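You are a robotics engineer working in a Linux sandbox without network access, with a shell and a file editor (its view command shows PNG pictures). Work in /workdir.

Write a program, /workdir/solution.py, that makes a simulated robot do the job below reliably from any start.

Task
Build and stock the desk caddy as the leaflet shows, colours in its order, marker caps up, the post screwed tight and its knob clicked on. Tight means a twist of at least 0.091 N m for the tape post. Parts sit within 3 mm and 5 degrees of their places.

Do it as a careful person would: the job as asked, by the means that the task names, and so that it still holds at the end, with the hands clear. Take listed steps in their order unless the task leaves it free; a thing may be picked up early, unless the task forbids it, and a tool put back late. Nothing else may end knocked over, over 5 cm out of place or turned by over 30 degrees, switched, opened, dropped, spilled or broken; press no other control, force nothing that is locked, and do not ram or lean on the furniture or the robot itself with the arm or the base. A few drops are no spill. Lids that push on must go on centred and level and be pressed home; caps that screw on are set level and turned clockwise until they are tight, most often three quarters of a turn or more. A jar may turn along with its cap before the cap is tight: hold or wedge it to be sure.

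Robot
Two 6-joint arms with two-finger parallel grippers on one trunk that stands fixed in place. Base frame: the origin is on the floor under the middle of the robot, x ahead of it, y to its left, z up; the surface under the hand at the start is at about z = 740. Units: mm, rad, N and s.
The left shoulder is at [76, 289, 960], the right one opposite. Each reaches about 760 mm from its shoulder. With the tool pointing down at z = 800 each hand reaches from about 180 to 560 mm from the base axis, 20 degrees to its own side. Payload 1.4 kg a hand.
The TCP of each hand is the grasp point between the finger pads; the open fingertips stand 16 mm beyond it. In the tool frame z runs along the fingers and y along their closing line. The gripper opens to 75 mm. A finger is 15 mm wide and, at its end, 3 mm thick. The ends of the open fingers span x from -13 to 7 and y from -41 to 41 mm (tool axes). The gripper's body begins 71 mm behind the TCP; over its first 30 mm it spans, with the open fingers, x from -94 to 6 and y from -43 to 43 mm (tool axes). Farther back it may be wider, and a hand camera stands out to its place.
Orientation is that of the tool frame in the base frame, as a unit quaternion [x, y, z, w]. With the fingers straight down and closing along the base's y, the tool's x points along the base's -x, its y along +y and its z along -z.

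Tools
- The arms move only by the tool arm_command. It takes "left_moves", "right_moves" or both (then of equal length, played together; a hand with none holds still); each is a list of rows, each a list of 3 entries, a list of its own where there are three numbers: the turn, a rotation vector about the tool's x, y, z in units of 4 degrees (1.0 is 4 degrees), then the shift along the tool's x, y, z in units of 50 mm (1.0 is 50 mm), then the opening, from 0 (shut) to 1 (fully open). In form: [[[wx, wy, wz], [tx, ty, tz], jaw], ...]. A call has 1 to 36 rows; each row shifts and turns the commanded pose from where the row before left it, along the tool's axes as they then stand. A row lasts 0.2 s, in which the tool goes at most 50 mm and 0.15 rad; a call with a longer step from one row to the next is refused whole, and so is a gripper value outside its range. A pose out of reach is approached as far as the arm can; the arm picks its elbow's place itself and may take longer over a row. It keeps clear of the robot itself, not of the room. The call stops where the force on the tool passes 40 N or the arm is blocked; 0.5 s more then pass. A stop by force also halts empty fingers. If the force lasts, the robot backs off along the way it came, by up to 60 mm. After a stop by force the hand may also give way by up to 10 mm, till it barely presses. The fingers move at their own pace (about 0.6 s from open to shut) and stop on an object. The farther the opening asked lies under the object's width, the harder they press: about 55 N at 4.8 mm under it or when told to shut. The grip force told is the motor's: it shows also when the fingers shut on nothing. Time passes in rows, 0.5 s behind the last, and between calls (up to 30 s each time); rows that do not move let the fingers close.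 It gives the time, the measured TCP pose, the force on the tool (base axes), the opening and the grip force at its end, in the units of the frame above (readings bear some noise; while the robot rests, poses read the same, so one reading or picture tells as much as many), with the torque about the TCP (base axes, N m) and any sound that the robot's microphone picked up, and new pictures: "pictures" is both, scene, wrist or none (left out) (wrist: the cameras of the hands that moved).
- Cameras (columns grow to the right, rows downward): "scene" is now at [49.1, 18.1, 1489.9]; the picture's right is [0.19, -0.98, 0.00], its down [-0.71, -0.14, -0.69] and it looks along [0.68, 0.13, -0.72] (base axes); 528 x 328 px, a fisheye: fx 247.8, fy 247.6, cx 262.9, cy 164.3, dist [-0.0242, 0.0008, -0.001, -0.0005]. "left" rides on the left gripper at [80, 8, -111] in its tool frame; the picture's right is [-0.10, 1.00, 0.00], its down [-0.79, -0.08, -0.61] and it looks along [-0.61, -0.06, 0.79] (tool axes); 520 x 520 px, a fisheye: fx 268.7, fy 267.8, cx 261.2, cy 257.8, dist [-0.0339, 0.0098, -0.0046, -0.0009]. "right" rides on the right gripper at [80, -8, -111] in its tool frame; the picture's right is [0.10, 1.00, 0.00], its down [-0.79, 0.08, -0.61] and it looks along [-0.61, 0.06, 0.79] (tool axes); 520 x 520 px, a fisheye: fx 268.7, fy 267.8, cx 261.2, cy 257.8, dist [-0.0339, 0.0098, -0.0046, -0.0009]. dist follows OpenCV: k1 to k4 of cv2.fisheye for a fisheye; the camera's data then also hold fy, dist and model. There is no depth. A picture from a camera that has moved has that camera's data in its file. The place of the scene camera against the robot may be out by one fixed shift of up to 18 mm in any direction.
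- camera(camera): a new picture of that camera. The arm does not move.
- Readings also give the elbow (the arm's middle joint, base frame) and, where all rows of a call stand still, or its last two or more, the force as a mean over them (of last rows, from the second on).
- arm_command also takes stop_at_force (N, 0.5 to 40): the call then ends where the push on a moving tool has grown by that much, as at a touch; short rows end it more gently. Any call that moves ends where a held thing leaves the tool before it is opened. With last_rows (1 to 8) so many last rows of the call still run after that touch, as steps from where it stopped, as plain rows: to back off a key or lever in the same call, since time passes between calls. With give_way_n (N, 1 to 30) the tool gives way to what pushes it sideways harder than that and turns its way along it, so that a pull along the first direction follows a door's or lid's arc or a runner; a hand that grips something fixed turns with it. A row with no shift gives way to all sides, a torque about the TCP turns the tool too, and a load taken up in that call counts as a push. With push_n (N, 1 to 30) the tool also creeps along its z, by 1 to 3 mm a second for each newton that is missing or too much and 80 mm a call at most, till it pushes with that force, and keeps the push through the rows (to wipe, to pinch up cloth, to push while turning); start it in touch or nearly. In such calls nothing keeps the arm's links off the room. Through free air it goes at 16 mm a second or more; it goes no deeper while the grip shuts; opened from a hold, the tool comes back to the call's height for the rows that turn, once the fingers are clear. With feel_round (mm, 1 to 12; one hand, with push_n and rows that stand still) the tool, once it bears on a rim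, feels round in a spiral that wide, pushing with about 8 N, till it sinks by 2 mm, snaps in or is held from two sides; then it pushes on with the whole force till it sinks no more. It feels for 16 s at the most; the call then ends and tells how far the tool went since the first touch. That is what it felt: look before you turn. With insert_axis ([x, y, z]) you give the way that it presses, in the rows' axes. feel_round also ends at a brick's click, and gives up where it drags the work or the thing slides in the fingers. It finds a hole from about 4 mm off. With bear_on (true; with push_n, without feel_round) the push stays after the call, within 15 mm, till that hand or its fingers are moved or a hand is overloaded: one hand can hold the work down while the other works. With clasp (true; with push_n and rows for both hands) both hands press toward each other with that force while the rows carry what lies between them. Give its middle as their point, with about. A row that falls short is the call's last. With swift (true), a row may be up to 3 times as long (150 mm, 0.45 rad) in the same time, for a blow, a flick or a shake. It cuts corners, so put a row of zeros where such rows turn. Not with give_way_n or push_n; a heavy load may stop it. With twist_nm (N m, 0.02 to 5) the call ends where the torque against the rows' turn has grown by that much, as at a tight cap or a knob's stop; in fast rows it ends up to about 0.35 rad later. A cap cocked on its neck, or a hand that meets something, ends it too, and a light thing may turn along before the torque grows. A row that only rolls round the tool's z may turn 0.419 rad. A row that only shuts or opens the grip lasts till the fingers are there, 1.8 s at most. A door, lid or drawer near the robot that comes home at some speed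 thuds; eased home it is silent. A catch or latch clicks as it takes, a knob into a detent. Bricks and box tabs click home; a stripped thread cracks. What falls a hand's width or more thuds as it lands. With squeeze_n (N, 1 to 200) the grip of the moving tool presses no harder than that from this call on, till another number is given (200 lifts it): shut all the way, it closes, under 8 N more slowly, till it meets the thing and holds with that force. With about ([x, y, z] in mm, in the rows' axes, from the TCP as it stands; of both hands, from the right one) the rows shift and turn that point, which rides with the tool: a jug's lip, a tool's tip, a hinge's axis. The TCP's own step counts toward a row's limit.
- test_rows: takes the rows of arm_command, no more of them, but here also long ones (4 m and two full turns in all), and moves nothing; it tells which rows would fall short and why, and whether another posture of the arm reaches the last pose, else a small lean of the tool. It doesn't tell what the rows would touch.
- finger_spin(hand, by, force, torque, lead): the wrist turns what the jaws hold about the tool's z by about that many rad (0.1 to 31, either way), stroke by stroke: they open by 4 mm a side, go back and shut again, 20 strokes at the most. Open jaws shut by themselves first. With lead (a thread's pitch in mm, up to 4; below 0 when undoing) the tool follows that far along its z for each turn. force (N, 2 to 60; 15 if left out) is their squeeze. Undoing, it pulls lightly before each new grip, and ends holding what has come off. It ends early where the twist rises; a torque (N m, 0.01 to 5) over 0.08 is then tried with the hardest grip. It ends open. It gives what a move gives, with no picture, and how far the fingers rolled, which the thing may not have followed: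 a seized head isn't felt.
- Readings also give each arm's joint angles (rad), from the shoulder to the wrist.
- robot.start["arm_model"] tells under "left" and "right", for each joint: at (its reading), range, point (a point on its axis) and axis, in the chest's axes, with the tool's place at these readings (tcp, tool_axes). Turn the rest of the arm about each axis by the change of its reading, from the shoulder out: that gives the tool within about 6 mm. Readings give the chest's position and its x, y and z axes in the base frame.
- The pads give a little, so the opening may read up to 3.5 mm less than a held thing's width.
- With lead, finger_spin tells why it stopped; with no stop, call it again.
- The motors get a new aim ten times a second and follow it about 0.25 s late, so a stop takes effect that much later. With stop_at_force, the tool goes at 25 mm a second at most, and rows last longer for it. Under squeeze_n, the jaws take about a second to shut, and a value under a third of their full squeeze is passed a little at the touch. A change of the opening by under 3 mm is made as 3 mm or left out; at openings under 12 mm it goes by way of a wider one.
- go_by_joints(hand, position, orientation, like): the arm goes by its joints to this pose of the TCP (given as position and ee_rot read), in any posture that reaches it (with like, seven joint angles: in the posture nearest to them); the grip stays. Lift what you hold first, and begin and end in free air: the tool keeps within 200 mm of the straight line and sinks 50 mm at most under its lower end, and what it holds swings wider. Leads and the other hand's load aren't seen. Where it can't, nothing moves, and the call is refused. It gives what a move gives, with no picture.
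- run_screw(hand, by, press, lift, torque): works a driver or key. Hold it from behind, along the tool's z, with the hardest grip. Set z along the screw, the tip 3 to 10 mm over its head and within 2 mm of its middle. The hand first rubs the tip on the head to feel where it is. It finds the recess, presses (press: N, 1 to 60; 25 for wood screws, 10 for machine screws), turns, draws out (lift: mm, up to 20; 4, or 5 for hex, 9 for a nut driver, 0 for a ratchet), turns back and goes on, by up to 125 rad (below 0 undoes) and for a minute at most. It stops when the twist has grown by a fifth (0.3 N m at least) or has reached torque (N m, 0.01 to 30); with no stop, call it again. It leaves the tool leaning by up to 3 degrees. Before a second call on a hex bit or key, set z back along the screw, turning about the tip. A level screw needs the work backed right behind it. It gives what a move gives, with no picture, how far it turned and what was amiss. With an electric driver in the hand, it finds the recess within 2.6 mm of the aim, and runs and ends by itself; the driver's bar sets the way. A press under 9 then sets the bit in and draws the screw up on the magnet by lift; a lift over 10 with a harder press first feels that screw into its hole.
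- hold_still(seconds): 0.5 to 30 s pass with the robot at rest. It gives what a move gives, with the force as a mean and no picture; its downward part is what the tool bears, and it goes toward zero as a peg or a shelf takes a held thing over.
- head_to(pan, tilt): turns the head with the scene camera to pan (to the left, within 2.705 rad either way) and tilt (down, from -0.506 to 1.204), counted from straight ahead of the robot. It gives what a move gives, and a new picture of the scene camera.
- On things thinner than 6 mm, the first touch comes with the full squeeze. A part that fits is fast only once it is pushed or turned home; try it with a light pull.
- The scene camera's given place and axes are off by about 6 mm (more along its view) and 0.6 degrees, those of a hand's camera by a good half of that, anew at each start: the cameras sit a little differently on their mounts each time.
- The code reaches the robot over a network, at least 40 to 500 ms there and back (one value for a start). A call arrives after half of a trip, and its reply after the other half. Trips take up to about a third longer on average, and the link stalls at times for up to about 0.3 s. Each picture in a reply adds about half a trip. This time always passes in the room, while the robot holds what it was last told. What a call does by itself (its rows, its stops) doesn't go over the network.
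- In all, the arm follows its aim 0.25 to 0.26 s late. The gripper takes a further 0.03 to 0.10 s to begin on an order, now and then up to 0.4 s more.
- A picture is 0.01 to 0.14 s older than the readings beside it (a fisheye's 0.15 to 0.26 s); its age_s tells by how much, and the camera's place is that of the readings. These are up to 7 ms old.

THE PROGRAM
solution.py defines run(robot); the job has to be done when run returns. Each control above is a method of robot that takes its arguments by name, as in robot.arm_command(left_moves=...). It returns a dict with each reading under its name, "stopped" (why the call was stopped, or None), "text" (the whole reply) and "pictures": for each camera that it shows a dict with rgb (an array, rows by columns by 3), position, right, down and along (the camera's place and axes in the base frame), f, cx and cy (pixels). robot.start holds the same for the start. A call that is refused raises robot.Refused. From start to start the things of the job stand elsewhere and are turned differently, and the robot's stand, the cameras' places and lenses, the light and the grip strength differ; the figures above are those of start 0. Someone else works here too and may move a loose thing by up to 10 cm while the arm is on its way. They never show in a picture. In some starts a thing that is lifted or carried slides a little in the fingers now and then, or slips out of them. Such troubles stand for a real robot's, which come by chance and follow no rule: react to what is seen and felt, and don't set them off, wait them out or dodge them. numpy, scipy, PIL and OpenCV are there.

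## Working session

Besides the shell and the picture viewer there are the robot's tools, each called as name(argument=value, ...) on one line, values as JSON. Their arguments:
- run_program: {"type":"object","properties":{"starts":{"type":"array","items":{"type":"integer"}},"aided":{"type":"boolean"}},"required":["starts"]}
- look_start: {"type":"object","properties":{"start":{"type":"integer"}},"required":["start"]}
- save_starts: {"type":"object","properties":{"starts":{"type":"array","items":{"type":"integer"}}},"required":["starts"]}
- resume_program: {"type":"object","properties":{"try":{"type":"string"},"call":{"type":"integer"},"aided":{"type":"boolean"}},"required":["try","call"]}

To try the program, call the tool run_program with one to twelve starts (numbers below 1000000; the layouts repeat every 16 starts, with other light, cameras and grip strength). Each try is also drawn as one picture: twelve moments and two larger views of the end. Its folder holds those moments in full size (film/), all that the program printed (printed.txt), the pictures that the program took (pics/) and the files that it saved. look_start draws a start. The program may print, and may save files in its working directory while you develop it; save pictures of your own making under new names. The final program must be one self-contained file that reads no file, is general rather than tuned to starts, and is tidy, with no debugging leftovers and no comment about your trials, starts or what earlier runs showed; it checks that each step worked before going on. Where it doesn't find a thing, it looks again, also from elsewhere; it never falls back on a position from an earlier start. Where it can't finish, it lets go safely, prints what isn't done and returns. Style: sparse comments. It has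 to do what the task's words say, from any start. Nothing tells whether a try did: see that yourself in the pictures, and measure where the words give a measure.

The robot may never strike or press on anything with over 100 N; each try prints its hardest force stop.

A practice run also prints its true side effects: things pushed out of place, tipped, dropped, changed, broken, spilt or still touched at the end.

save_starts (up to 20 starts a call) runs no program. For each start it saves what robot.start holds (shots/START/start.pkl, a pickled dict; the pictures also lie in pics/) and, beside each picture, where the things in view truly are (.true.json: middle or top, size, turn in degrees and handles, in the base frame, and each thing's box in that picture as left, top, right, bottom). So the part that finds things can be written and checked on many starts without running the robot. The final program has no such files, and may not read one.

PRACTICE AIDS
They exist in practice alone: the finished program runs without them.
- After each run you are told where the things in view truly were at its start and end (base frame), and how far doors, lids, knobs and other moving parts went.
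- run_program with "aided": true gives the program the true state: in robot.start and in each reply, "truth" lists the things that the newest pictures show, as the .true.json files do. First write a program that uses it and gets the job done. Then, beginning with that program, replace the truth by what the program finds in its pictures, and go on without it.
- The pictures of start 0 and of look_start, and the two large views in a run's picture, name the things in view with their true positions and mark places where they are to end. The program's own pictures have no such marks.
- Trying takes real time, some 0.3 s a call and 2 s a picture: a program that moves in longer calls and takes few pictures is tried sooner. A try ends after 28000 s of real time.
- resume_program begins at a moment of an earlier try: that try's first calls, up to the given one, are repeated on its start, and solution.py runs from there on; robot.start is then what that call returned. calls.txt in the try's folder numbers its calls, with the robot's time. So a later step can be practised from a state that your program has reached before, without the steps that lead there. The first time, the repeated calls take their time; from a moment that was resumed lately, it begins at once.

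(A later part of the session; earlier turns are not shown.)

run_program(starts=[448,449,450,451,452,453,454,455,444,445,446,447])

```text
start 448: the program ran to its end; ended at 1541 s after 796 calls; force stops 0; side effects: none; picture: runs/060_start448/film.png
truly, at the start (base frame, mm): caddy base middle [405.0, -30.0, 753.0], turned -88.0 degrees; long caddy wall middle [249.0, -31.0, 772.0], turned -103.0 degrees; long caddy wall middle [290.0, -40.0, 772.0], turned -103.0 degrees; caddy cross wall middle [461.0, 276.0, 777.0], turned -4.0 degrees; caddy cross wall middle [459.0, 238.0, 777.0], turned -4.0 degrees; caddy cross wall middle [456.0, 200.0, 777.0], turned -4.0 degrees; caddy cross wall middle [454.0, 162.0, 777.0], turned -4.0 degrees; marker plate middle [402.0, 345.0, 748.0], turned 175.0 degrees; red felt marker middle [480.0, -366.0, 805.0], turned -90.0 degrees; blue felt marker middle [480.0, -274.0, 805.0], turned -90.0 degrees; green felt marker middle [480.0, -320.0, 805.0], turned -90.0 degrees; yellow memo block middle [327.0, -243.0, 779.0], turned 116.0 degrees; pink memo block middle [298.0, 149.0, 779.0], turned -121.0 degrees; purple tape roll middle [396.0, -462.0, 747.0], turned 147.0 degrees; orange tape roll middle [396.0, -242.0, 747.0], turned -128.0 degrees; black tape roll middle [314.0, -467.0, 747.0], turned 156.0 degrees
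truly, at the end (base frame, mm): caddy base middle [407.0, -29.0, 753.0], turned -87.0 degrees; long caddy wall middle [430.0, 9.0, 775.0], turned -87.0 degrees; long caddy wall middle [380.0, 7.0, 775.0], turned -87.0 degrees; caddy cross wall middle [409.0, -73.0, 787.0], turned 3.0 degrees; caddy cross wall middle [404.0, 32.0, 787.0], turned 3.0 degrees; caddy cross wall middle [402.0, 60.0, 787.0], turned 3.0 degrees; caddy cross wall middle [401.0, 90.0, 787.0], turned 3.0 degrees; marker plate middle [406.0, -21.0, 806.0], turned 93.0 degrees; red felt marker middle [404.0, 11.0, 815.0], turned -26.0 degrees; blue felt marker middle [407.0, -21.0, 815.0], turned 48.0 degrees; green felt marker middle [408.0, -53.0, 816.0], turned -27.0 degrees; yellow memo block middle [401.0, 73.0, 793.0], turned -87.0 degrees; pink memo block middle [403.0, 46.0, 793.0], turned 93.0 degrees; purple tape roll middle [413.0, -135.0, 761.0], turned 101.0 degrees; orange tape roll middle [413.0, -135.0, 776.0], turned 127.0 degrees; black tape roll middle [413.0, -135.0, 791.0], turned -81.0 degrees
The caddy is built and stocked.

start 449: the program ran to its end; ended at 1556 s after 800 calls; force stops 0; side effects: none; picture: runs/060_start449/film.png
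truly, at the start (base frame, mm): caddy base middle [481.0, 1.0, 753.0], turned -80.0 degrees; long caddy wall middle [297.0, -19.0, 772.0], turned -94.0 degrees; long caddy wall middle [339.0, -22.0, 772.0], turned -94.0 degrees; caddy cross wall middle [566.0, 337.0, 777.0], turned -3.0 degrees; caddy cross wall middle [564.0, 299.0, 777.0], turned -3.0 degrees; caddy cross wall middle [562.0, 261.0, 777.0], turned -3.0 degrees; caddy cross wall middle [560.0, 224.0, 777.0], turned -3.0 degrees; marker plate middle [412.0, 301.0, 748.0], turned -134.0 degrees; red felt marker middle [580.0, -332.0, 805.0], turned -83.0 degrees; blue felt marker middle [569.0, -241.0, 805.0], turned -83.0 degrees; green felt marker middle [574.0, -287.0, 805.0], turned -83.0 degrees; yellow memo block middle [359.0, 166.0, 779.0], turned 26.0 degrees; pink memo block middle [533.0, 424.0, 779.0], turned -16.0 degrees; purple tape roll middle [317.0, -311.0, 747.0], turned 131.0 degrees; orange tape roll middle [372.0, -419.0, 747.0], turned 98.0 degrees; black tape roll middle [410.0, -351.0, 747.0], turned -91.0 degrees
truly, at the end (base frame, mm): caddy base middle [482.0, 0.0, 753.0], turned -80.0 degrees; long caddy wall middle [500.0, 42.0, 775.0], turned -80.0 degrees; long caddy wall middle [451.0, 33.0, 776.0], turned -80.0 degrees; caddy cross wall middle [461.0, 118.0, 787.0], turned 10.0 degrees; caddy cross wall middle [466.0, 89.0, 787.0], turned 10.0 degrees; caddy cross wall middle [471.0, 61.0, 787.0], turned 10.0 degrees; caddy cross wall middle [489.0, -43.0, 787.0], turned 10.0 degrees; marker plate middle [481.0, 9.0, 806.0], turned 100.0 degrees; red felt marker middle [474.0, 41.0, 815.0], turned -5.0 degrees; blue felt marker middle [480.0, 9.0, 816.0],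 turned -5.0 degrees; green felt marker middle [486.0, -22.0, 816.0], turned -51.0 degrees; yellow memo block middle [462.0, 105.0, 793.0], turned -80.0 degrees; pink memo block middle [468.0, 76.0, 793.0], turned -80.0 degrees; purple tape roll middle [499.0, -105.0, 761.0], turned 50.0 degrees; orange tape roll middle [500.0, -104.0, 776.0], turned 15.0 degrees; black tape roll middle [499.0, -105.0, 791.0], turned -174.0 degrees
The caddy is built and stocked.

start 450: the program ran to its end; ended at 1670 s after 817 calls; force stops 0; side effects: none; picture: runs/060_start450/film.png
truly, at the start (base frame, mm): caddy base middle [425.0, -135.0, 753.0], turned -87.0 degrees; long caddy wall middle [258.0, -142.0, 772.0], turned -106.0 degrees; long caddy wall middle [299.0, -154.0, 772.0], turned -106.0 degrees; caddy cross wall middle [443.0, 231.0, 777.0], turned -2.0 degrees; caddy cross wall middle [441.0, 193.0, 777.0], turned -2.0 degrees; caddy cross wall middle [439.0, 155.0, 777.0], turned -2.0 degrees; caddy cross wall middle [438.0, 117.0, 777.0], turned -2.0 degrees; marker plate middle [264.0, 151.0, 748.0], turned 106.0 degrees; red felt marker middle [438.0, -428.0, 805.0], turned -93.0 degrees; blue felt marker middle [443.0, -336.0, 805.0], turned -93.0 degrees; green felt marker middle [440.0, -382.0, 805.0], turned -93.0 degrees; yellow memo block middle [268.0, 318.0, 779.0], turned 156.0 degrees; pink memo block middle [536.0, 304.0, 779.0], turned 8.0 degrees; purple tape roll middle [210.0, -386.0, 747.0], turned -43.0 degrees; orange tape roll middle [281.0, -314.0, 747.0], turned 179.0 degrees; black tape roll middle [300.0, -515.0, 747.0], turned -139.0 degrees
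truly, at the end (base frame, mm): caddy base middle [420.0, -138.0, 753.0], turned -89.0 degrees; long caddy wall middle [444.0, -100.0, 775.0], turned -89.0 degrees; long caddy wall middle [394.0, -101.0, 775.0], turned -89.0 degrees; caddy cross wall middle [421.0, -182.0, 787.0], turned -179.0 degrees; caddy cross wall middle [419.0, -76.0, 787.0], turned 1.0 degrees; caddy cross wall middle [419.0, -48.0, 787.0], turned 1.0 degrees; caddy cross wall middle [418.0, -19.0, 787.0], turned 1.0 degrees; marker plate middle [420.0, -130.0, 806.0], turned 91.0 degrees; red felt marker middle [419.0, -97.0, 816.0], turned 76.0 degrees; blue felt marker middle [420.0, -129.0, 815.0], turned -89.0 degrees; green felt marker middle [420.0, -162.0, 815.0], turned 106.0 degrees; yellow memo block middle [419.0, -34.0, 793.0], turned 90.0 degrees; pink memo block middle [418.0, -63.0, 793.0], turned -89.0 degrees; purple tape roll middle [421.0, -244.0, 761.0], turned -104.0 degrees; orange tape roll middle [422.0, -244.0, 776.0], turned 131.0 degrees; black tape roll middle [422.0, -244.0, 791.0], turned -154.0 degrees
The caddy is built and stocked.

start 451: the program ran to its end; ended at 1497 s after 785 calls; force stops 0; side effects: none; picture: runs/060_start451/film.png
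truly, at the start (base frame, mm): caddy base middle [529.0, 76.0, 753.0], turned -104.0 degrees; long caddy wall middle [336.0, 41.0, 772.0], turned -72.0 degrees; long caddy wall middle [376.0, 54.0, 772.0], turned -72.0 degrees; caddy cross wall middle [494.0, 394.0, 777.0], turned 7.0 degrees; caddy cross wall middle [498.0, 357.0, 777.0], turned 7.0 degrees; caddy cross wall middle [503.0, 319.0, 777.0], turned 7.0 degrees; caddy cross wall middle [507.0, 281.0, 777.0], turned 7.0 degrees; marker plate middle [375.0, 381.0, 748.0], turned -77.0 degrees; red felt marker middle [558.0, -209.0, 805.0], turned -93.0 degrees; blue felt marker middle [563.0, -117.0, 805.0], turned -93.0 degrees; green felt marker middle [561.0, -163.0, 805.0], turned -93.0 degrees; yellow memo block middle [542.0, 464.0, 779.0], turned 6.0 degrees; pink memo block middle [390.0, 278.0, 779.0], turned -154.0 degrees; purple tape roll middle [476.0, -136.0, 747.0], turned 105.0 degrees; orange tape roll middle [379.0, -117.0, 747.0], turned 34.0 degrees; black tape roll middle [544.0, -336.0, 747.0], turned -42.0 degrees
truly, at the end (base frame, mm): caddy base middle [533.0, 78.0, 753.0], turned -104.0 degrees; long caddy wall middle [566.0, 109.0, 775.0], turned -104.0 degrees; long caddy wall middle [517.0, 120.0, 776.0], turned -104.0 degrees; caddy cross wall middle [561.0, 194.0, 787.0], turned -14.0 degrees; caddy cross wall middle [554.0, 166.0, 787.0], turned -14.0 degrees; caddy cross wall middle [547.0, 138.0, 787.0], turned -13.0 degrees; caddy cross wall middle [522.0, 35.0, 787.0], turned -14.0 degrees; marker plate middle [535.0, 85.0, 806.0], turned -104.0 degrees; red felt marker middle [542.0, 117.0, 815.0], turned -104.0 degrees; blue felt marker middle [535.0, 86.0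, 816.0], turned -104.0 degrees; green felt marker middle [527.0, 54.0, 815.0], turned -134.0 degrees; yellow memo block middle [556.0, 179.0, 793.0], turned -103.0 degrees; pink memo block middle [549.0, 152.0, 793.0], turned -104.0 degrees; purple tape roll middle [507.0, -25.0, 761.0], turned 59.0 degrees; orange tape roll middle [509.0, -25.0, 776.0], turned 13.0 degrees; black tape roll middle [508.0, -24.0, 791.0], turned -16.0 degrees
The caddy is built and stocked.

start 452: the program ran to its end; ended at 1829 s after 840 calls; force stops 0; side effects: none; picture: runs/060_start452/film.png
truly, at the start (base frame, mm): caddy base middle [473.0, 23.0, 753.0], turned -76.0 degrees; long caddy wall middle [305.0, 50.0, 772.0], turned -84.0 degrees; long caddy wall middle [346.0, 55.0, 772.0], turned -84.0 degrees; caddy cross wall middle [499.0, 388.0, 777.0], turned 4.0 degrees; caddy cross wall middle [502.0, 351.0, 777.0], turned 4.0 degrees; caddy cross wall middle [504.0, 313.0, 777.0], turned 4.0 degrees; caddy cross wall middle [507.0, 275.0, 777.0], turned 4.0 degrees; marker plate middle [329.0, 331.0, 748.0], turned -155.0 degrees; red felt marker middle [499.0, -262.0, 805.0], turned -97.0 degrees; blue felt marker middle [511.0, -170.0, 805.0], turned -97.0 degrees; green felt marker middle [505.0, -216.0, 805.0], turned -97.0 degrees; yellow memo block middle [600.0, 333.0, 779.0], turned 58.0 degrees; pink memo block middle [323.0, 202.0, 779.0], turned 88.0 degrees; purple tape roll middle [725.0, -216.0, 747.0], turned 99.0 degrees; orange tape roll middle [375.0, -244.0, 747.0], turned -53.0 degrees; black tape roll middle [275.0, -138.0, 747.0], turned -120.0 degrees
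truly, at the end (base frame, mm): caddy base middle [470.0, 21.0, 753.0], turned -77.0 degrees; long caddy wall middle [486.0, 63.0, 775.0], turned -77.0 degrees; long caddy wall middle [437.0, 52.0, 776.0], turned -77.0 degrees; caddy cross wall middle [479.0, -22.0, 787.0], turned 13.0 degrees; caddy cross wall middle [456.0, 80.0, 787.0], turned 13.0 degrees; caddy cross wall middle [450.0, 109.0, 787.0], turned 13.0 degrees; caddy cross wall middle [444.0, 137.0, 787.0], turned 13.0 degrees; marker plate middle [468.0, 30.0, 806.0], turned 103.0 degrees; red felt marker middle [461.0, 60.0, 816.0], turned -152.0 degrees; blue felt marker middle [468.0, 29.0, 815.0], turned -138.0 degrees; green felt marker middle [475.0, -2.0, 816.0], turned -152.0 degrees; yellow memo block middle [445.0, 124.0, 793.0], turned -77.0 degrees; pink memo block middle [452.0, 96.0, 793.0], turned 102.0 degrees; purple tape roll middle [493.0, -83.0, 761.0], turned 100.0 degrees; orange tape roll middle [494.0, -83.0, 776.0], turned -42.0 degrees; black tape roll middle [493.0, -83.0, 791.0], turned 11.0 degrees
The caddy is built and stocked.

start 453: the program ran to its end; ended at 1728 s after 772 calls; force stops 0; side effects: none; picture: runs/060_start453/film.png
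truly, at the start (base frame, mm): caddy base middle [487.0, 33.0, 753.0], turned -83.0 degrees; long caddy wall middle [317.0, 101.0, 772.0], turned -96.0 degrees; long caddy wall middle [359.0, 96.0, 772.0], turned -96.0 degrees; caddy cross wall middle [560.0, 366.0, 777.0], turned 10.0 degrees; caddy cross wall middle [566.0, 328.0, 777.0], turned 10.0 degrees; caddy cross wall middle [573.0, 291.0, 777.0], turned 10.0 degrees; caddy cross wall middle [579.0, 254.0, 777.0], turned 10.0 degrees; marker plate middle [389.0, 292.0, 748.0], turned 51.0 degrees; red felt marker middle [411.0, -251.0, 805.0], turned -103.0 degrees; blue felt marker middle [432.0, -161.0, 805.0], turned -103.0 degrees; green felt marker middle [422.0, -206.0, 805.0], turned -103.0 degrees; yellow memo block middle [298.0, 263.0, 779.0], turned 20.0 degrees; pink memo block middle [323.0, 394.0, 779.0], turned 65.0 degrees; purple tape roll middle [397.0, -329.0, 747.0], turned 179.0 degrees; orange tape roll middle [590.0, -306.0, 747.0], turned 111.0 degrees; black tape roll middle [315.0, -243.0, 747.0], turned -81.0 degrees
truly, at the end (base frame, mm): caddy base middle [488.0, 29.0, 753.0], turned -83.0 degrees; long caddy wall middle [509.0, 70.0, 775.0], turned -83.0 degrees; long caddy wall middle [459.0, 64.0, 776.0], turned -83.0 degrees; caddy cross wall middle [474.0, 148.0, 787.0], turned 7.0 degrees; caddy cross wall middle [478.0, 119.0, 787.0], turned 7.0 degrees; caddy cross wall middle [481.0, 90.0, 787.0], turned 7.0 degrees; caddy cross wall middle [493.0, -14.0, 787.0], turned 7.0 degrees; marker plate middle [488.0, 37.0, 806.0], turned -83.0 degrees; red felt marker middle [484.0, 69.0, 816.0], turned -158.0 degrees; blue felt marker middle [487.0, 38.0, 815.0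], turned -54.0 degrees; green felt marker middle [491.0, 5.0, 816.0], turned -143.0 degrees; yellow memo block middle [474.0, 134.0, 793.0], turned -83.0 degrees; pink memo block middle [479.0, 106.0, 793.0], turned -83.0 degrees; purple tape roll middle [501.0, -76.0, 761.0], turned 97.0 degrees; orange tape roll middle [501.0, -75.0, 776.0], turned 138.0 degrees; black tape roll middle [500.0, -76.0, 791.0], turned 122.0 degrees
The caddy is built and stocked.

start 454: the program ran to its end; ended at 1558 s after 805 calls; force stops 0; side effects: none; picture: runs/060_start454/film.png
truly, at the start (base frame, mm): caddy base middle [485.0, 98.0, 753.0], turned -83.0 degrees; long caddy wall middle [290.0, 133.0, 772.0], turned -79.0 degrees; long caddy wall middle [331.0, 141.0, 772.0], turned -79.0 degrees; caddy cross wall middle [414.0, 409.0, 777.0], turned 27.0 degrees; caddy cross wall middle [431.0, 375.0, 777.0], turned 27.0 degrees; caddy cross wall middle [449.0, 341.0, 777.0], turned 27.0 degrees; caddy cross wall middle [466.0, 307.0, 777.0], turned 27.0 degrees; marker plate middle [291.0, 461.0, 748.0], turned -31.0 degrees; red felt marker middle [530.0, -216.0, 805.0], turned -90.0 degrees; blue felt marker middle [530.0, -124.0, 805.0], turned -90.0 degrees; green felt marker middle [530.0, -170.0, 805.0], turned -90.0 degrees; yellow memo block middle [310.0, 306.0, 779.0], turned -141.0 degrees; pink memo block middle [636.0, 432.0, 779.0], turned -93.0 degrees; purple tape roll middle [354.0, -86.0, 747.0], turned 179.0 degrees; orange tape roll middle [281.0, -94.0, 747.0], turned 48.0 degrees; black tape roll middle [656.0, -209.0, 747.0], turned -94.0 degrees
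truly, at the end (base frame, mm): caddy base middle [486.0, 97.0, 753.0], turned -83.0 degrees; long caddy wall middle [457.0, 131.0, 775.0], turned -84.0 degrees; caddy cross wall middle [491.0, 53.0, 787.0], turned 6.0 degrees; caddy cross wall middle [479.0, 158.0, 787.0], turned 6.0 degrees; caddy cross wall middle [476.0, 186.0, 787.0], turned 6.0 degrees; caddy cross wall middle [473.0, 215.0, 787.0], turned 6.0 degrees; marker plate middle [485.0, 105.0, 806.0], turned -83.0 degrees; red felt marker middle [481.0, 136.0, 816.0], turned 21.0 degrees; blue felt marker middle [485.0, 104.0, 816.0], turned -143.0 degrees; green felt marker middle [489.0, 73.0, 815.0], turned -159.0 degrees; yellow memo block middle [476.0, 202.0, 793.0], turned -83.0 degrees; pink memo block middle [479.0, 173.0, 793.0], turned -83.0 degrees; purple tape roll middle [498.0, -8.0, 761.0], turned -131.0 degrees; orange tape roll middle [498.0, -8.0, 776.0], turned 6.0 degrees; black tape roll middle [499.0, -8.0, 791.0], turned -145.0 degrees; white tape roll middle [498.0, -8.0, 806.0], turned -129.0 degrees
The caddy is built and stocked.

start 455: the program ran to its end; ended at 1676 s after 855 calls; force stops 0; side effects: none; picture: runs/060_start455/film.png
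truly, at the start (base frame, mm): caddy base middle [544.0, -81.0, 753.0], turned -87.0 degrees; long caddy wall middle [367.0, 44.0, 772.0], turned -98.0 degrees; long caddy wall middle [409.0, 38.0, 772.0], turned -98.0 degrees; caddy cross wall middle [549.0, 266.0, 777.0], turned -3.0 degrees; caddy cross wall middle [547.0, 228.0, 777.0], turned -3.0 degrees; caddy cross wall middle [545.0, 190.0, 777.0], turned -3.0 degrees; caddy cross wall middle [544.0, 152.0, 777.0], turned -3.0 degrees; marker plate middle [647.0, 325.0, 748.0], turned 90.0 degrees; red felt marker middle [551.0, -367.0, 805.0], turned -78.0 degrees; blue felt marker middle [532.0, -277.0, 805.0], turned -78.0 degrees; green felt marker middle [542.0, -322.0, 805.0], turned -78.0 degrees; yellow memo block middle [455.0, 193.0, 779.0], turned 136.0 degrees; pink memo block middle [305.0, 233.0, 779.0], turned -168.0 degrees; purple tape roll middle [313.0, -372.0, 747.0], turned 59.0 degrees; orange tape roll middle [426.0, -177.0, 747.0], turned -135.0 degrees; black tape roll middle [355.0, -293.0, 747.0], turned 63.0 degrees
truly, at the end (base frame, mm): caddy base middle [544.0, -79.0, 753.0], turned -87.0 degrees; long caddy wall middle [567.0, -41.0, 775.0], turned -87.0 degrees; long caddy wall middle [517.0, -43.0, 775.0], turned -87.0 degrees; caddy cross wall middle [538.0, 40.0, 787.0], turned 3.0 degrees; caddy cross wall middle [539.0, 11.0, 787.0], turned 3.0 degrees; caddy cross wall middle [540.0, -18.0, 787.0], turned 3.0 degrees; caddy cross wall middle [545.0, -124.0, 787.0], turned -177.0 degrees; marker plate middle [543.0, -71.0, 806.0], turned -87.0 degrees; red felt marker middle [541.0, -39.0, 816.0], turned -12.0 degrees; blue felt marker middle [542.0, -72.0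, 816.0], turned -12.0 degrees; green felt marker middle [544.0, -104.0, 816.0], turned -12.0 degrees; yellow memo block middle [539.0, 26.0, 793.0], turned 93.0 degrees; pink memo block middle [540.0, -3.0, 793.0], turned 93.0 degrees; purple tape roll middle [549.0, -186.0, 761.0], turned -13.0 degrees; orange tape roll middle [549.0, -185.0, 776.0], turned -177.0 degrees; black tape roll middle [549.0, -185.0, 791.0], turned -175.0 degrees
The caddy is built and stocked.

start 444: the program ran to its end; ended at 1487 s after 759 calls; force stops 0; side effects: none; picture: runs/060_start444/film.png
truly, at the start (base frame, mm): caddy base middle [467.0, 129.0, 753.0], turned -99.0 degrees; long caddy wall middle [297.0, 164.0, 772.0], turned -90.0 degrees; long caddy wall middle [339.0, 164.0, 772.0], turned -90.0 degrees; caddy cross wall middle [574.0, 472.0, 777.0], turned -27.0 degrees; caddy cross wall middle [556.0, 438.0, 777.0], turned -27.0 degrees; caddy cross wall middle [539.0, 404.0, 777.0], turned -27.0 degrees; caddy cross wall middle [522.0, 370.0, 777.0], turned -27.0 degrees; marker plate middle [315.0, 489.0, 748.0], turned 155.0 degrees; red felt marker middle [512.0, -199.0, 805.0], turned -96.0 degrees; blue felt marker middle [521.0, -107.0, 805.0], turned -96.0 degrees; green felt marker middle [517.0, -153.0, 805.0], turned -96.0 degrees; yellow memo block middle [346.0, 336.0, 779.0], turned 64.0 degrees; pink memo block middle [422.0, 421.0, 779.0], turned 11.0 degrees; purple tape roll middle [330.0, -302.0, 747.0], turned 13.0 degrees; orange tape roll middle [319.0, -94.0, 747.0], turned -61.0 degrees; black tape roll middle [428.0, -181.0, 747.0], turned 136.0 degrees
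truly, at the end (base frame, mm): caddy base middle [467.0, 129.0, 753.0], turned -99.0 degrees; long caddy wall middle [498.0, 161.0, 775.0], turned -99.0 degrees; long caddy wall middle [448.0, 169.0, 776.0], turned -99.0 degrees; caddy cross wall middle [460.0, 84.0, 787.0], turned -9.0 degrees; caddy cross wall middle [477.0, 189.0, 787.0], turned -9.0 degrees; caddy cross wall middle [481.0, 217.0, 787.0], turned -9.0 degrees; caddy cross wall middle [486.0, 246.0, 787.0], turned -9.0 degrees; marker plate middle [467.0, 136.0, 806.0], turned -99.0 degrees; red felt marker middle [472.0, 168.0, 815.0], turned -128.0 degrees; blue felt marker middle [467.0, 136.0, 815.0], turned -144.0 degrees; green felt marker middle [462.0, 104.0, 816.0], turned -144.0 degrees; yellow memo block middle [484.0, 233.0, 793.0], turned 82.0 degrees; pink memo block middle [479.0, 202.0, 793.0], turned -99.0 degrees; purple tape roll middle [451.0, 24.0, 761.0], turned -56.0 degrees; orange tape roll middle [450.0, 25.0, 776.0], turned 110.0 degrees; black tape roll middle [450.0, 23.0, 791.0], turned -21.0 degrees
The caddy is built and stocked.

start 445: the program ran to its end; ended at 1707 s after 827 calls; force stops 0; side effects: none; picture: runs/060_start445/film.png
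truly, at the start (base frame, mm): caddy base middle [470.0, -36.0, 753.0], turned -95.0 degrees; long caddy wall middle [311.0, 0.0, 772.0], turned -105.0 degrees; long caddy wall middle [351.0, -11.0, 772.0], turned -105.0 degrees; caddy cross wall middle [506.0, 322.0, 777.0], turned -20.0 degrees; caddy cross wall middle [493.0, 286.0, 777.0], turned -20.0 degrees; caddy cross wall middle [480.0, 250.0, 777.0], turned -20.0 degrees; caddy cross wall middle [467.0, 215.0, 777.0], turned -20.0 degrees; marker plate middle [304.0, 196.0, 748.0], turned 120.0 degrees; red felt marker middle [500.0, -315.0, 805.0], turned -84.0 degrees; blue felt marker middle [491.0, -223.0, 805.0], turned -84.0 degrees; green felt marker middle [496.0, -269.0, 805.0], turned -84.0 degrees; yellow memo block middle [327.0, 391.0, 779.0], turned 177.0 degrees; pink memo block middle [471.0, 137.0, 779.0], turned 93.0 degrees; purple tape roll middle [435.0, -416.0, 747.0], turned 69.0 degrees; orange tape roll middle [346.0, -177.0, 747.0], turned 179.0 degrees; black tape roll middle [275.0, -279.0, 747.0], turned 70.0 degrees
truly, at the end (base frame, mm): caddy base middle [465.0, -38.0, 753.0], turned -95.0 degrees; long caddy wall middle [493.0, -3.0, 775.0], turned -95.0 degrees; long caddy wall middle [443.0, 2.0, 775.0], turned -95.0 degrees; caddy cross wall middle [476.0, 81.0, 787.0], turned -5.0 degrees; caddy cross wall middle [473.0, 52.0, 787.0], turned -5.0 degrees; caddy cross wall middle [471.0, 23.0, 787.0], turned -5.0 degrees; caddy cross wall middle [461.0, -82.0, 787.0], turned -5.0 degrees; marker plate middle [467.0, -30.0, 806.0], turned 85.0 degrees; red felt marker middle [469.0, 2.0, 816.0], turned -20.0 degrees; blue felt marker middle [467.0, -29.0,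 816.0], turned -5.0 degrees; green felt marker middle [464.0, -62.0, 815.0], turned -5.0 degrees; yellow memo block middle [473.0, 67.0, 793.0], turned 85.0 degrees; pink memo block middle [471.0, 37.0, 793.0], turned 85.0 degrees; purple tape roll middle [455.0, -144.0, 761.0], turned 65.0 degrees; orange tape roll middle [456.0, -144.0, 776.0], turned 125.0 degrees; black tape roll middle [456.0, -144.0, 791.0], turned 33.0 degrees
The caddy is built and stocked.

start 446: the program ran to its end; ended at 1674 s after 802 calls; force stops 0; side effects: none; picture: runs/060_start446/film.png
truly, at the start (base frame, mm): caddy base middle [464.0, 97.0, 753.0], turned -101.0 degrees; long caddy wall middle [298.0, 74.0, 772.0], turned -85.0 degrees; long caddy wall middle [340.0, 77.0, 772.0], turned -85.0 degrees; caddy cross wall middle [519.0, 412.0, 777.0], turned -38.0 degrees; caddy cross wall middle [496.0, 382.0, 777.0], turned -38.0 degrees; caddy cross wall middle [473.0, 353.0, 777.0], turned -38.0 degrees; caddy cross wall middle [449.0, 323.0, 777.0], turned -38.0 degrees; marker plate middle [329.0, 405.0, 748.0], turned -171.0 degrees; red felt marker middle [496.0, -200.0, 805.0], turned -101.0 degrees; blue felt marker middle [513.0, -110.0, 805.0], turned -101.0 degrees; green felt marker middle [504.0, -155.0, 805.0], turned -101.0 degrees; yellow memo block middle [339.0, 230.0, 779.0], turned 161.0 degrees; pink memo block middle [255.0, 282.0, 779.0], turned 170.0 degrees; purple tape roll middle [345.0, -190.0, 747.0], turned 10.0 degrees; orange tape roll middle [413.0, -197.0, 747.0], turned -175.0 degrees; black tape roll middle [397.0, -118.0, 747.0], turned 152.0 degrees
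truly, at the end (base frame, mm): caddy base middle [466.0, 95.0, 753.0], turned -103.0 degrees; long caddy wall middle [499.0, 127.0, 775.0], turned -103.0 degrees; long caddy wall middle [450.0, 138.0, 775.0], turned -103.0 degrees; caddy cross wall middle [479.0, 156.0, 787.0], turned -13.0 degrees; caddy cross wall middle [492.0, 212.0, 787.0], turned -13.0 degrees; caddy cross wall middle [486.0, 183.0, 787.0], turned -13.0 degrees; caddy cross wall middle [456.0, 53.0, 787.0], turned -13.0 degrees; marker plate middle [467.0, 105.0, 806.0], turned 77.0 degrees; red felt marker middle [475.0, 136.0, 816.0], turned -131.0 degrees; blue felt marker middle [467.0, 105.0, 816.0], turned -148.0 degrees; green felt marker middle [460.0, 74.0, 816.0], turned -103.0 degrees; yellow memo block middle [488.0, 197.0, 793.0], turned -103.0 degrees; pink memo block middle [481.0, 170.0, 793.0], turned -103.0 degrees; black tape roll middle [442.0, -8.0, 791.0], turned -133.0 degrees; white tape roll middle [442.0, -8.0, 806.0], turned 40.0 degrees; post knob middle [442.0, -8.0, 829.0], turned -65.0 degrees
The caddy is built and stocked.

start 447: the program ran to its end; ended at 1721 s after 794 calls; force stops 0; side effects: none; picture: runs/060_start447/film.png
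truly, at the start (base frame, mm): caddy base middle [424.0, 69.0, 753.0], turned -87.0 degrees; long caddy wall middle [244.0, 158.0, 772.0], turned -91.0 degrees; long caddy wall middle [286.0, 157.0, 772.0], turned -91.0 degrees; caddy cross wall middle [439.0, 368.0, 777.0], turned -9.0 degrees; caddy cross wall middle [433.0, 331.0, 777.0], turned -9.0 degrees; caddy cross wall middle [427.0, 293.0, 777.0], turned -9.0 degrees; caddy cross wall middle [421.0, 256.0, 777.0], turned -9.0 degrees; marker plate middle [307.0, 377.0, 748.0], turned 88.0 degrees; red felt marker middle [439.0, -235.0, 805.0], turned -86.0 degrees; blue felt marker middle [433.0, -143.0, 805.0], turned -86.0 degrees; green felt marker middle [436.0, -189.0, 805.0], turned -86.0 degrees; yellow memo block middle [217.0, 305.0, 779.0], turned 131.0 degrees; pink memo block middle [534.0, 298.0, 779.0], turned -103.0 degrees; purple tape roll middle [233.0, -322.0, 747.0], turned -95.0 degrees; orange tape roll middle [214.0, -194.0, 747.0], turned -89.0 degrees; black tape roll middle [361.0, -171.0, 747.0], turned 171.0 degrees
truly, at the end (base frame, mm): caddy base middle [422.0, 65.0, 753.0], turned -87.0 degrees; long caddy wall middle [396.0, 101.0, 775.0], turned -87.0 degrees; caddy cross wall middle [416.0, 184.0, 787.0], turned 3.0 degrees; caddy cross wall middle [418.0, 155.0, 787.0], turned 3.0 degrees; caddy cross wall middle [419.0, 126.0, 787.0], turned 3.0 degrees; caddy cross wall middle [424.0, 21.0, 787.0], turned 3.0 degrees; marker plate middle [422.0, 74.0, 806.0], turned -88.0 degrees; red felt marker middle [421.0, 105.0, 815.0], turned -132.0 degrees; blue felt marker middle [422.0, 73.0, 816.0], turned -162.0 degrees; green felt marker middle [423.0, 41.0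, 816.0], turned 93.0 degrees; yellow memo block middle [416.0, 170.0, 793.0], turned 93.0 degrees; pink memo block middle [417.0, 140.0, 793.0], turned 93.0 degrees; purple tape roll middle [428.0, -41.0, 761.0], turned 164.0 degrees; orange tape roll middle [428.0, -41.0, 776.0], turned -130.0 degrees; black tape roll middle [428.0, -41.0, 791.0], turned 69.0 degrees; white tape roll middle [428.0, -40.0, 806.0], turned -131.0 degrees
The caddy is built and stocked.
```

```bash
cd /workdir; cat dev/err.py; head -3 tmp/ends55.txt; cat dev/ends2.py; ls runs/060_start448; cat runs/060_start448/printed.txt | head
```

```text
import numpy as np,sys
G=-37.3; S=np.array((-81.7,-52.6,-23.6,81.7))+G; PX=(S[2]+S[3])/2
W=[[(G,25),(G,-25)],[(s,0) for s in S],[(PX,0)],[(PX+h,0) for h in(-32,0,32)],[((S[0]+S[1])/2,0),((S[1]+S[2])/2,0)],[(106.5,0)]]
A=[]
for line in open(sys.argv[1]):
    s,t=line.split(':'); g=[np.array(p.split(),float) for p in t.split('|')]; b=g[0]
    def errs(yaw):
        a=np.radians(yaw); R=np.array([[np.cos(a),-np.sin(a)],[np.sin(a),np.cos(a)]]); out=[]
        for p,w in zip(g[1:],W):
            d=((p.reshape(-1,2)-b[:2])@R)[:,None]-np.array(w); k=np.linalg.norm(d,axis=-1).argmin(1); out.append(d[np.arange(len(d)),k][np.argsort(k,kind='stable')])
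        return out
    yaw=min(b[2]+np.linspace(-.5,.5,11),key=lambda y:sum((e**2).sum() for i,e in enumerate(errs(y)) if i in(0,1,5)))
    e=errs(yaw); f=lambda E:' '.join('(%4.1f %4.1f)'%tuple(v) for v in E)
    print(s,'cross x',' '.join('%4.1f'%v for v in e[1][:,0]),'| plate',f(e[2]),'| mk',f(e[3]),'| memo',f(e[4]),'| worst %.1f'%max(np.linalg.norm(E,axis=1).max() for E in e))
    A.append(np.r_[e[1],e[2],e[3],e[4],e[5].mean(0)[None]])
A=np.array(A); np.set_printoptions(precision=1,suppress=True,linewidth=200); print('cross x4, plate, markers x3, memos x2, rolls\nmean',A.mean(0).T,'\nsd',A.std(0).T,sep='\n')
432:401 -33 -89|376 4 426 5|402 -77 400 28 399 57 399 86|401 -25|400 7 401 -25 402 -57|399 71 400 42|403 -139 404 -139 403 -139
433:476 -2 -83|447 31 497 38|482 -46 468 58 465 87 461 116|476 6|471 38 475 6 480 -26|462 102 466 72|490 -108 491 -108 491 -107
434:419 -137 -90|394 -100 444 -99|420 -181 419 -76 418 -47 418 -18|419 -129|418 -97 419 -129 419 -161|417 -31 417 -60|421 -243 420 -244 421 -243
# python dev/ends2.py RUN FILE: the last three pictures of each try, aimed at the caddy
import sys,re
src=open('/workdir/dev/ends.py').read(); exec(src[:src.index('starts=')])
rows=[(int(l.split(':')[0]),list(map(float,l.split(':')[1].split('|')[0].split()))) for l in open(sys.argv[2])]
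W=Image.new('RGB',(4*440,250*((len(rows)+1)//2)))
for j,(s,b) in enumerate(rows):
    fs=sorted(glob.glob(f'/workdir/runs/{sys.argv[1]}_start{s}/pics/*.png'),key=lambda f:int(f.split('/')[-1].split('_')[0]))[-3:]
    a=np.radians(b[2]); post=np.array([b[0]+106*np.cos(a),b[1]+106*np.sin(a),800])
    fs.sort(key=lambda f:np.linalg.norm(np.array(json.load(open(f[:-4]+'.json'))['position'])-post))
    for i,f in enumerate((fs[0],fs[2])):
        at=(440*(i+2*(j%2)),250*(j//2)); W.paste(Image.fromarray(view(f,(b[0],b[1],805),(175,100),(440,250))),at); ImageDraw.Draw(W).text((at[0]+4,at[1]+4),f'{s} {f.split("/")[-1]}',fill='red')
W.save('/workdir/tmp/a.png')
calls.txt
film
film.png
pics
printed.txt
solution.py
The caddy is built and stocked.
```

```bash
cd /workdir; cat > tmp/ends60.txt <<'EOT'
448:407 -29 -87|430 9 380 7|409 -73 404 32 402 60 401 90|406 -21|404 11 407 -21 408 -53|401 73 403 46|413 -135 413 -135 413 -135
449:482 0 -80|500 42 451 33|461 118 466 89 471 61 489 -43|481 9|474 41 480 9 486 -22|462 105 468 76|499 -105 500 -104 499 -105
450:420 -138 -89|444 -100 394 -101|421 -182 419 -76 419 -48 418 -19|420 -130|419 -97 420 -129 420 -162|419 -34 418 -63|421 -244 422 -244 422 -244
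451:533 78 -104|566 109 517 120|561 194 554 166 547 138 522 35|535 85|542 117 535 86 527 54|556 179 549 152|507 -25 509 -25 508 -24
452:470 21 -77|486 63 437 52|479 -22 456 80 450 109 444 137|468 30|461 60 468 29 475 -2|445 124 452 96|493 -83 494 -83 493 -83
453:488 29 -83|509 70 459 64|474 148 478 119 481 90 493 -14|488 37|484 69 487 38 491 5|474 134 479 106|501 -76 501 -75 500 -76
454:486 97 -83|457 131|491 53 479 158 476 186 473 215|485 105|481 136 485 104 489 73|476 202 479 173|498 -8 498 -8 499 -8 498 -8
455:544 -79 -87|567 -41 517 -43|538 40 539 11 540 -18 545 -124|543 -71|541 -39 542 -72 544 -104|539 26 540 -3|549 -186 549 -185 549 -185
444:467 129 -99|498 161 448 169|460 84 477 189 481 217 486 246|467 136|472 168 467 136 462 104|484 233 479 202|451 24 450 25 450 23
445:465 -38 -95|493 -3 443 2|476 81 473 52 471 23 461 -82|467 -30|469 2 467 -29 464 -62|473 67 471 37|455 -144 456 -144 456 -144
446:466 95 -103|499 127 450 138|479 156 492 212 486 183 456 53|467 105|475 136 467 105 460 74|488 197 481 170|442 -8 442 -8
447:422 65 -87|396 101|416 184 418 155 419 126 424 21|422 74|421 105 422 73 423 41|416 170 417 140|428 -41 428 -41 428 -41 428 -40
EOT
python dev/err.py tmp/ends60.txt; python dev/ends2.py 060 tmp/ends60.txt
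```

```text
448 cross x -0.2  0.8 -0.2 -0.4 | plate ( 0.2 -0.6) | mk ( 0.1 -0.8) ( 0.3  0.4) ( 0.3 -0.3) | memo ( 2.3 -0.5) ( 0.3  0.1) | worst 2.3
449 cross x -0.9 -0.5 -1.1 -0.8 | plate (-0.8  0.5) | mk (-1.5 -1.0) (-1.0 -0.5) (-1.4  0.2) | memo (-2.4 -2.0) (-1.9 -1.0) | worst 3.2
450 cross x -0.0 -0.1 -1.1 -0.4 | plate ( 0.3  0.1) | mk (-0.8 -0.4) (-0.7  0.1) ( 0.2 -0.4) | memo ( 0.4  0.6) ( 0.4 -0.8) | worst 1.1
451 cross x -0.3 -0.6 -0.7 -0.0 | plate ( 1.0  0.3) | mk ( 0.2 -0.4) ( 0.0  0.1) ( 1.0 -0.2) | memo ( 0.9 -1.4) (-0.3 -1.8) | worst 1.9
452 cross x  0.1 -0.3  0.3 -0.5 | plate (-1.0  0.0) | mk ( 0.2 -0.2) ( 0.0 -0.2) (-0.2 -0.2) | memo (-1.5 -1.7) (-1.7 -1.1) | worst 2.3
453 cross x -0.8 -0.7 -0.5 -1.1 | plate ( 0.3  0.9) | mk ( 0.1  0.7) (-0.8  0.1) ( 0.4  0.2) | memo (-1.5 -1.7) (-2.1  0.0) | worst 2.2
454 cross x  0.3  0.3 -0.5 -0.1 | plate ( 0.2 -0.1) | mk ( 0.9 -0.6) ( 1.2 -0.2) ( 0.4  0.3) | memo (-1.0  2.0) (-0.9  1.6) | worst 2.2
455 cross x -0.2 -0.2 -0.2  0.6 | plate ( 0.2 -0.6) | mk ( 0.2 -1.0) ( 1.2 -1.7) ( 1.2 -1.2) | memo (-0.7  0.1) (-0.7 -0.3) | worst 2.0
444 cross x  0.5  0.8  0.1  1.1 | plate ( 1.3 -1.1) | mk ( 1.0 -1.2) ( 1.3 -1.1) ( 1.7 -1.0) | memo (-0.9  0.3) ( 1.4  0.3) | worst 2.0
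445 cross x -0.5 -0.5 -0.4 -0.2 | plate ( 0.1  1.3) | mk ( 0.1  0.4) (-0.9  1.2) ( 0.2  1.1) | memo (-0.8 -1.4) ( 0.2 -0.7) | worst 1.6
446 cross x -0.9 -0.3 -1.5 -1.2 | plate (-1.7 -1.2) | mk (-1.7 -0.3) (-1.7 -1.2) (-1.9 -1.2) | memo ( 0.1 -1.1) (-1.1 -2.0) | worst 2.3
447 cross x -0.2 -0.2 -0.2 -0.4 | plate (-0.7  0.5) | mk ( 0.3  1.1) ( 0.3  0.4) ( 0.3 -0.3) | memo (-0.7 -0.5) ( 0.2 -1.1) | worst 1.4
cross x4, plate, markers x3, memos x2, rolls
mean
[[-0.2 -0.1 -0.5 -0.3 -0.1 -0.1 -0.1  0.2 -0.5 -0.5 -0.5]
 [ 0.  -0.  -0.2 -0.3  0.  -0.3 -0.2 -0.2 -0.6 -0.6  0. ]]

sd
[[0.4 0.5 0.5 0.6 0.8 0.8 0.9 1.  1.2 1.  0.3]
 [0.4 0.4 0.5 0.4 0.7 0.7 0.8 0.6 1.1 1.  0.3]]
```

View /workdir/tmp/a.png

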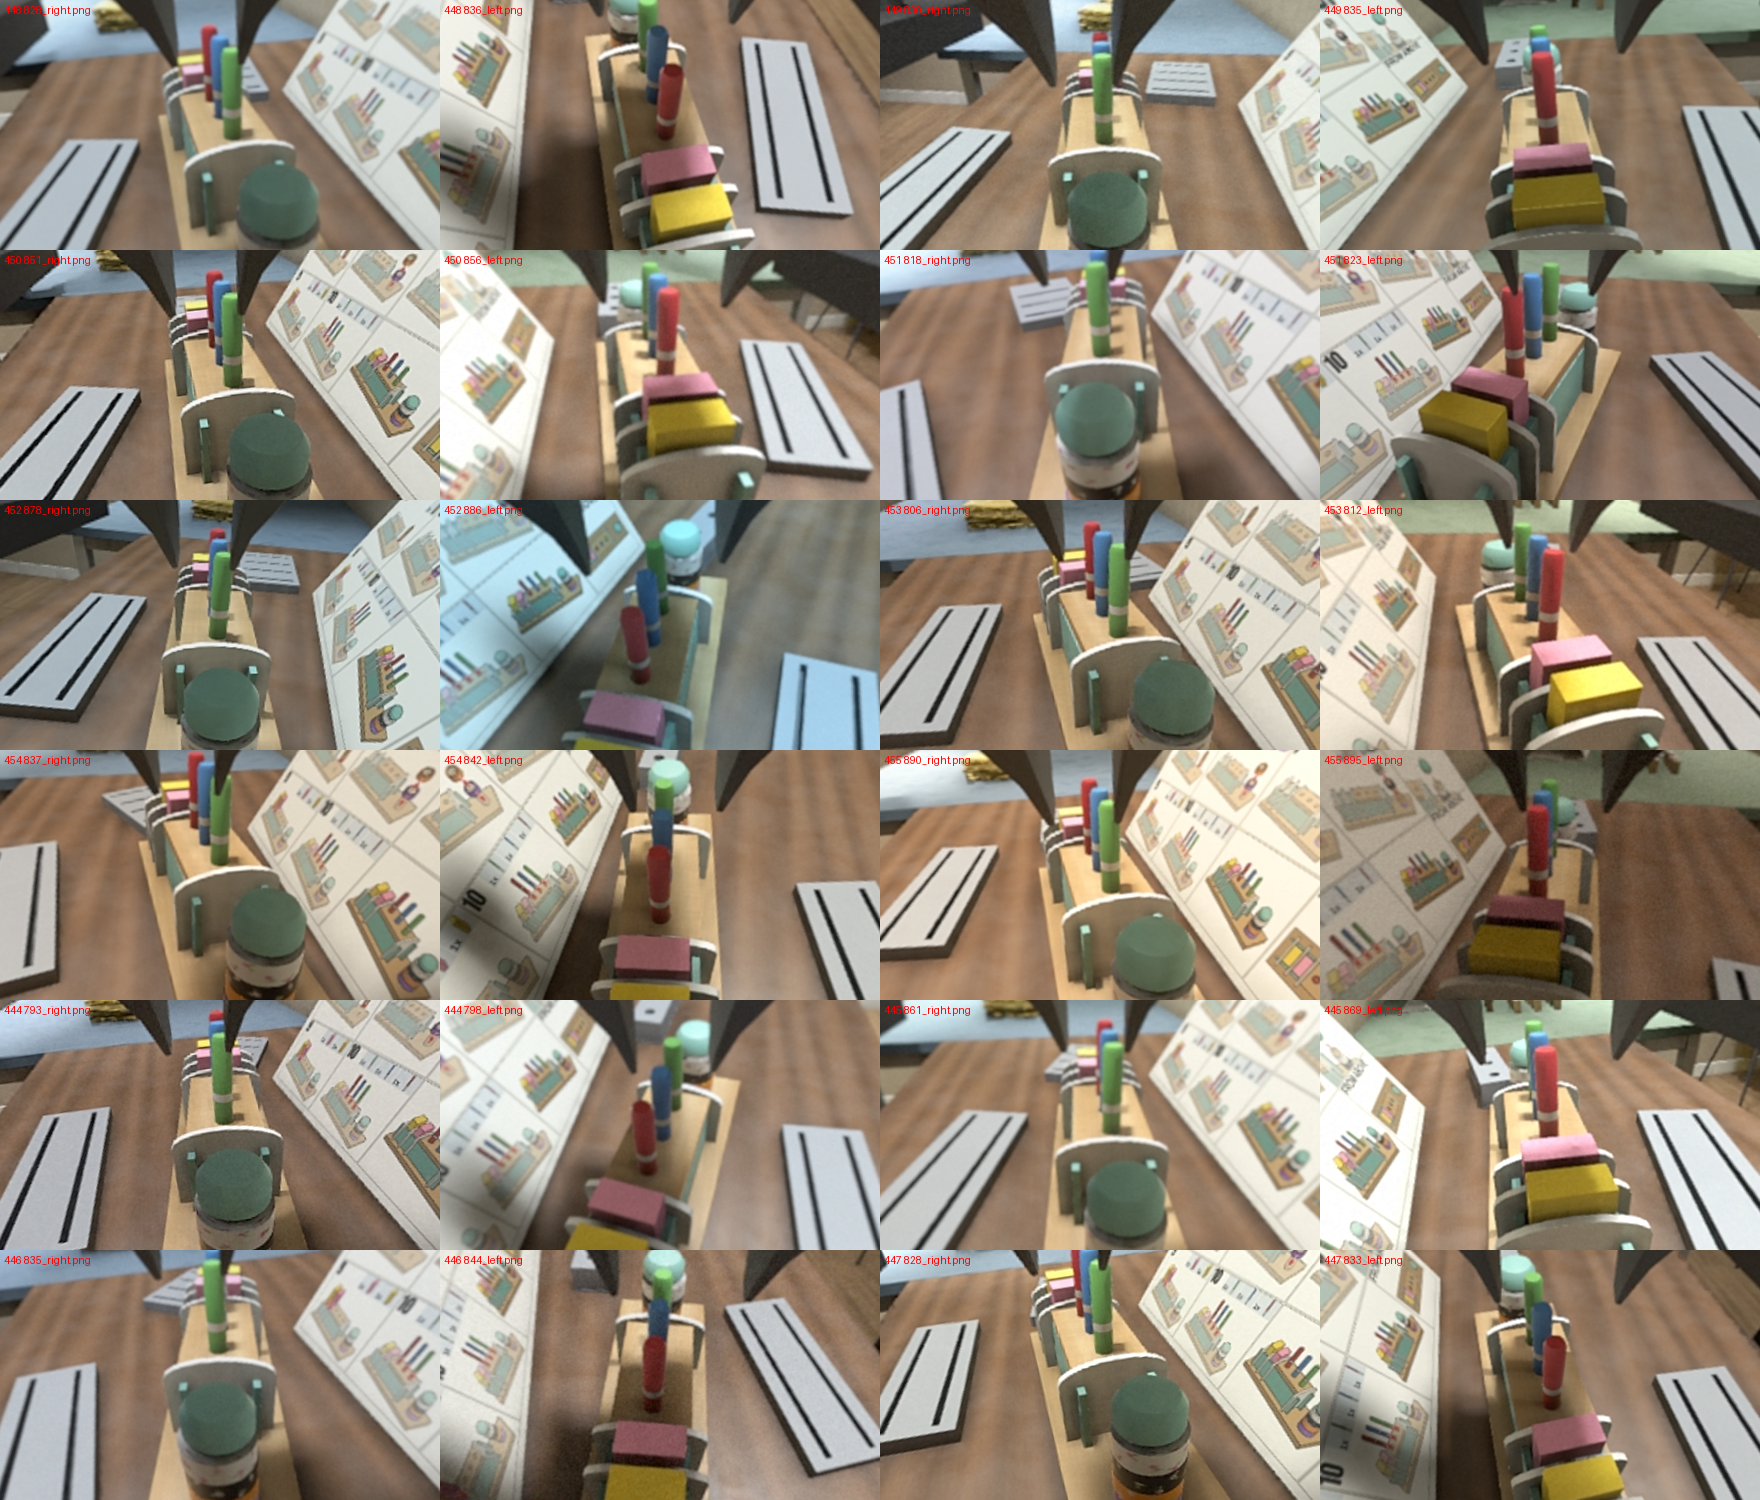

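```bash
cd /workdir; f=$(ls shots/*/pics/*scene.true.json | head -1); head -c 700 $f; echo; tail -4 runs/060_start449/calls.txt | cut -c1-200
```

```text
{"time_s": 0.0, "things": [{"name": "caddy base", "centre": [405.0, -30.0, 753.0], "size": [282.0, 96.0, 26.0], "yaw": -88.0, "tilt": 0, "foot_top_z": [740.0, 766.0], "box": [250, 222, 341, 264]}, {"name": "long caddy wall", "centre": [249.0, -31.0, 772.0], "size": [187.0, 5.0, 57.0], "yaw": -103.0, "tilt": 0, "foot_top_z": [744.0, 801.0], "box": [260, 269, 325, 301]}, {"name": "long caddy wall", "centre": [290.0, -40.0, 772.0], "size": [187.0, 5.0, 57.0], "yaw": -103.0, "tilt": 0, "foot_top_z": [744.0, 801.0], "box": [265, 257, 330, 289]}, {"name": "caddy cross wall", "centre": [461.0, 276.0, 777.0], "size": [78.0, 5.0, 66.0], "yaw": -4.0, "tilt": 0, "foot_top_z": [744.0, 810.0], "box": [20
797 1547.7 s arm_command
798 1549.4 s arm_command
799 1550.3 s go_by_joints
800 1555.7 s arm_command
```

```bash
cd /workdir; ls tmp/ends*; ls runs | cut -d_ -f1 | uniq -c | tail -22 | tr '\n' ' '; grep -l OFFSETS runs/*/log.txt | wc -l; df -h /workdir | tail -1
```

```text
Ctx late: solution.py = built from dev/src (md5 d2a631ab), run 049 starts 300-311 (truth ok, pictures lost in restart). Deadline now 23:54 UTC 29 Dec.
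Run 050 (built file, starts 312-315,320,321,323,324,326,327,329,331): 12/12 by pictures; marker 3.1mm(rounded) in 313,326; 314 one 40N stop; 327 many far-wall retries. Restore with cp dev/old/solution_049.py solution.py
tmp/ends49_50.txt
tmp/ends55.txt
tmp/ends60.txt
      8 038      12 039      12 040      12 041      12 042      12 043      12 044       3 045       1 046      12 047       4 048      12 049      12 050       4 051      12 052      12 053       1 054      12 055       1 056       4 058       4 059      12 060 32
/dev/vda        252G   18G   65G  22% /
```

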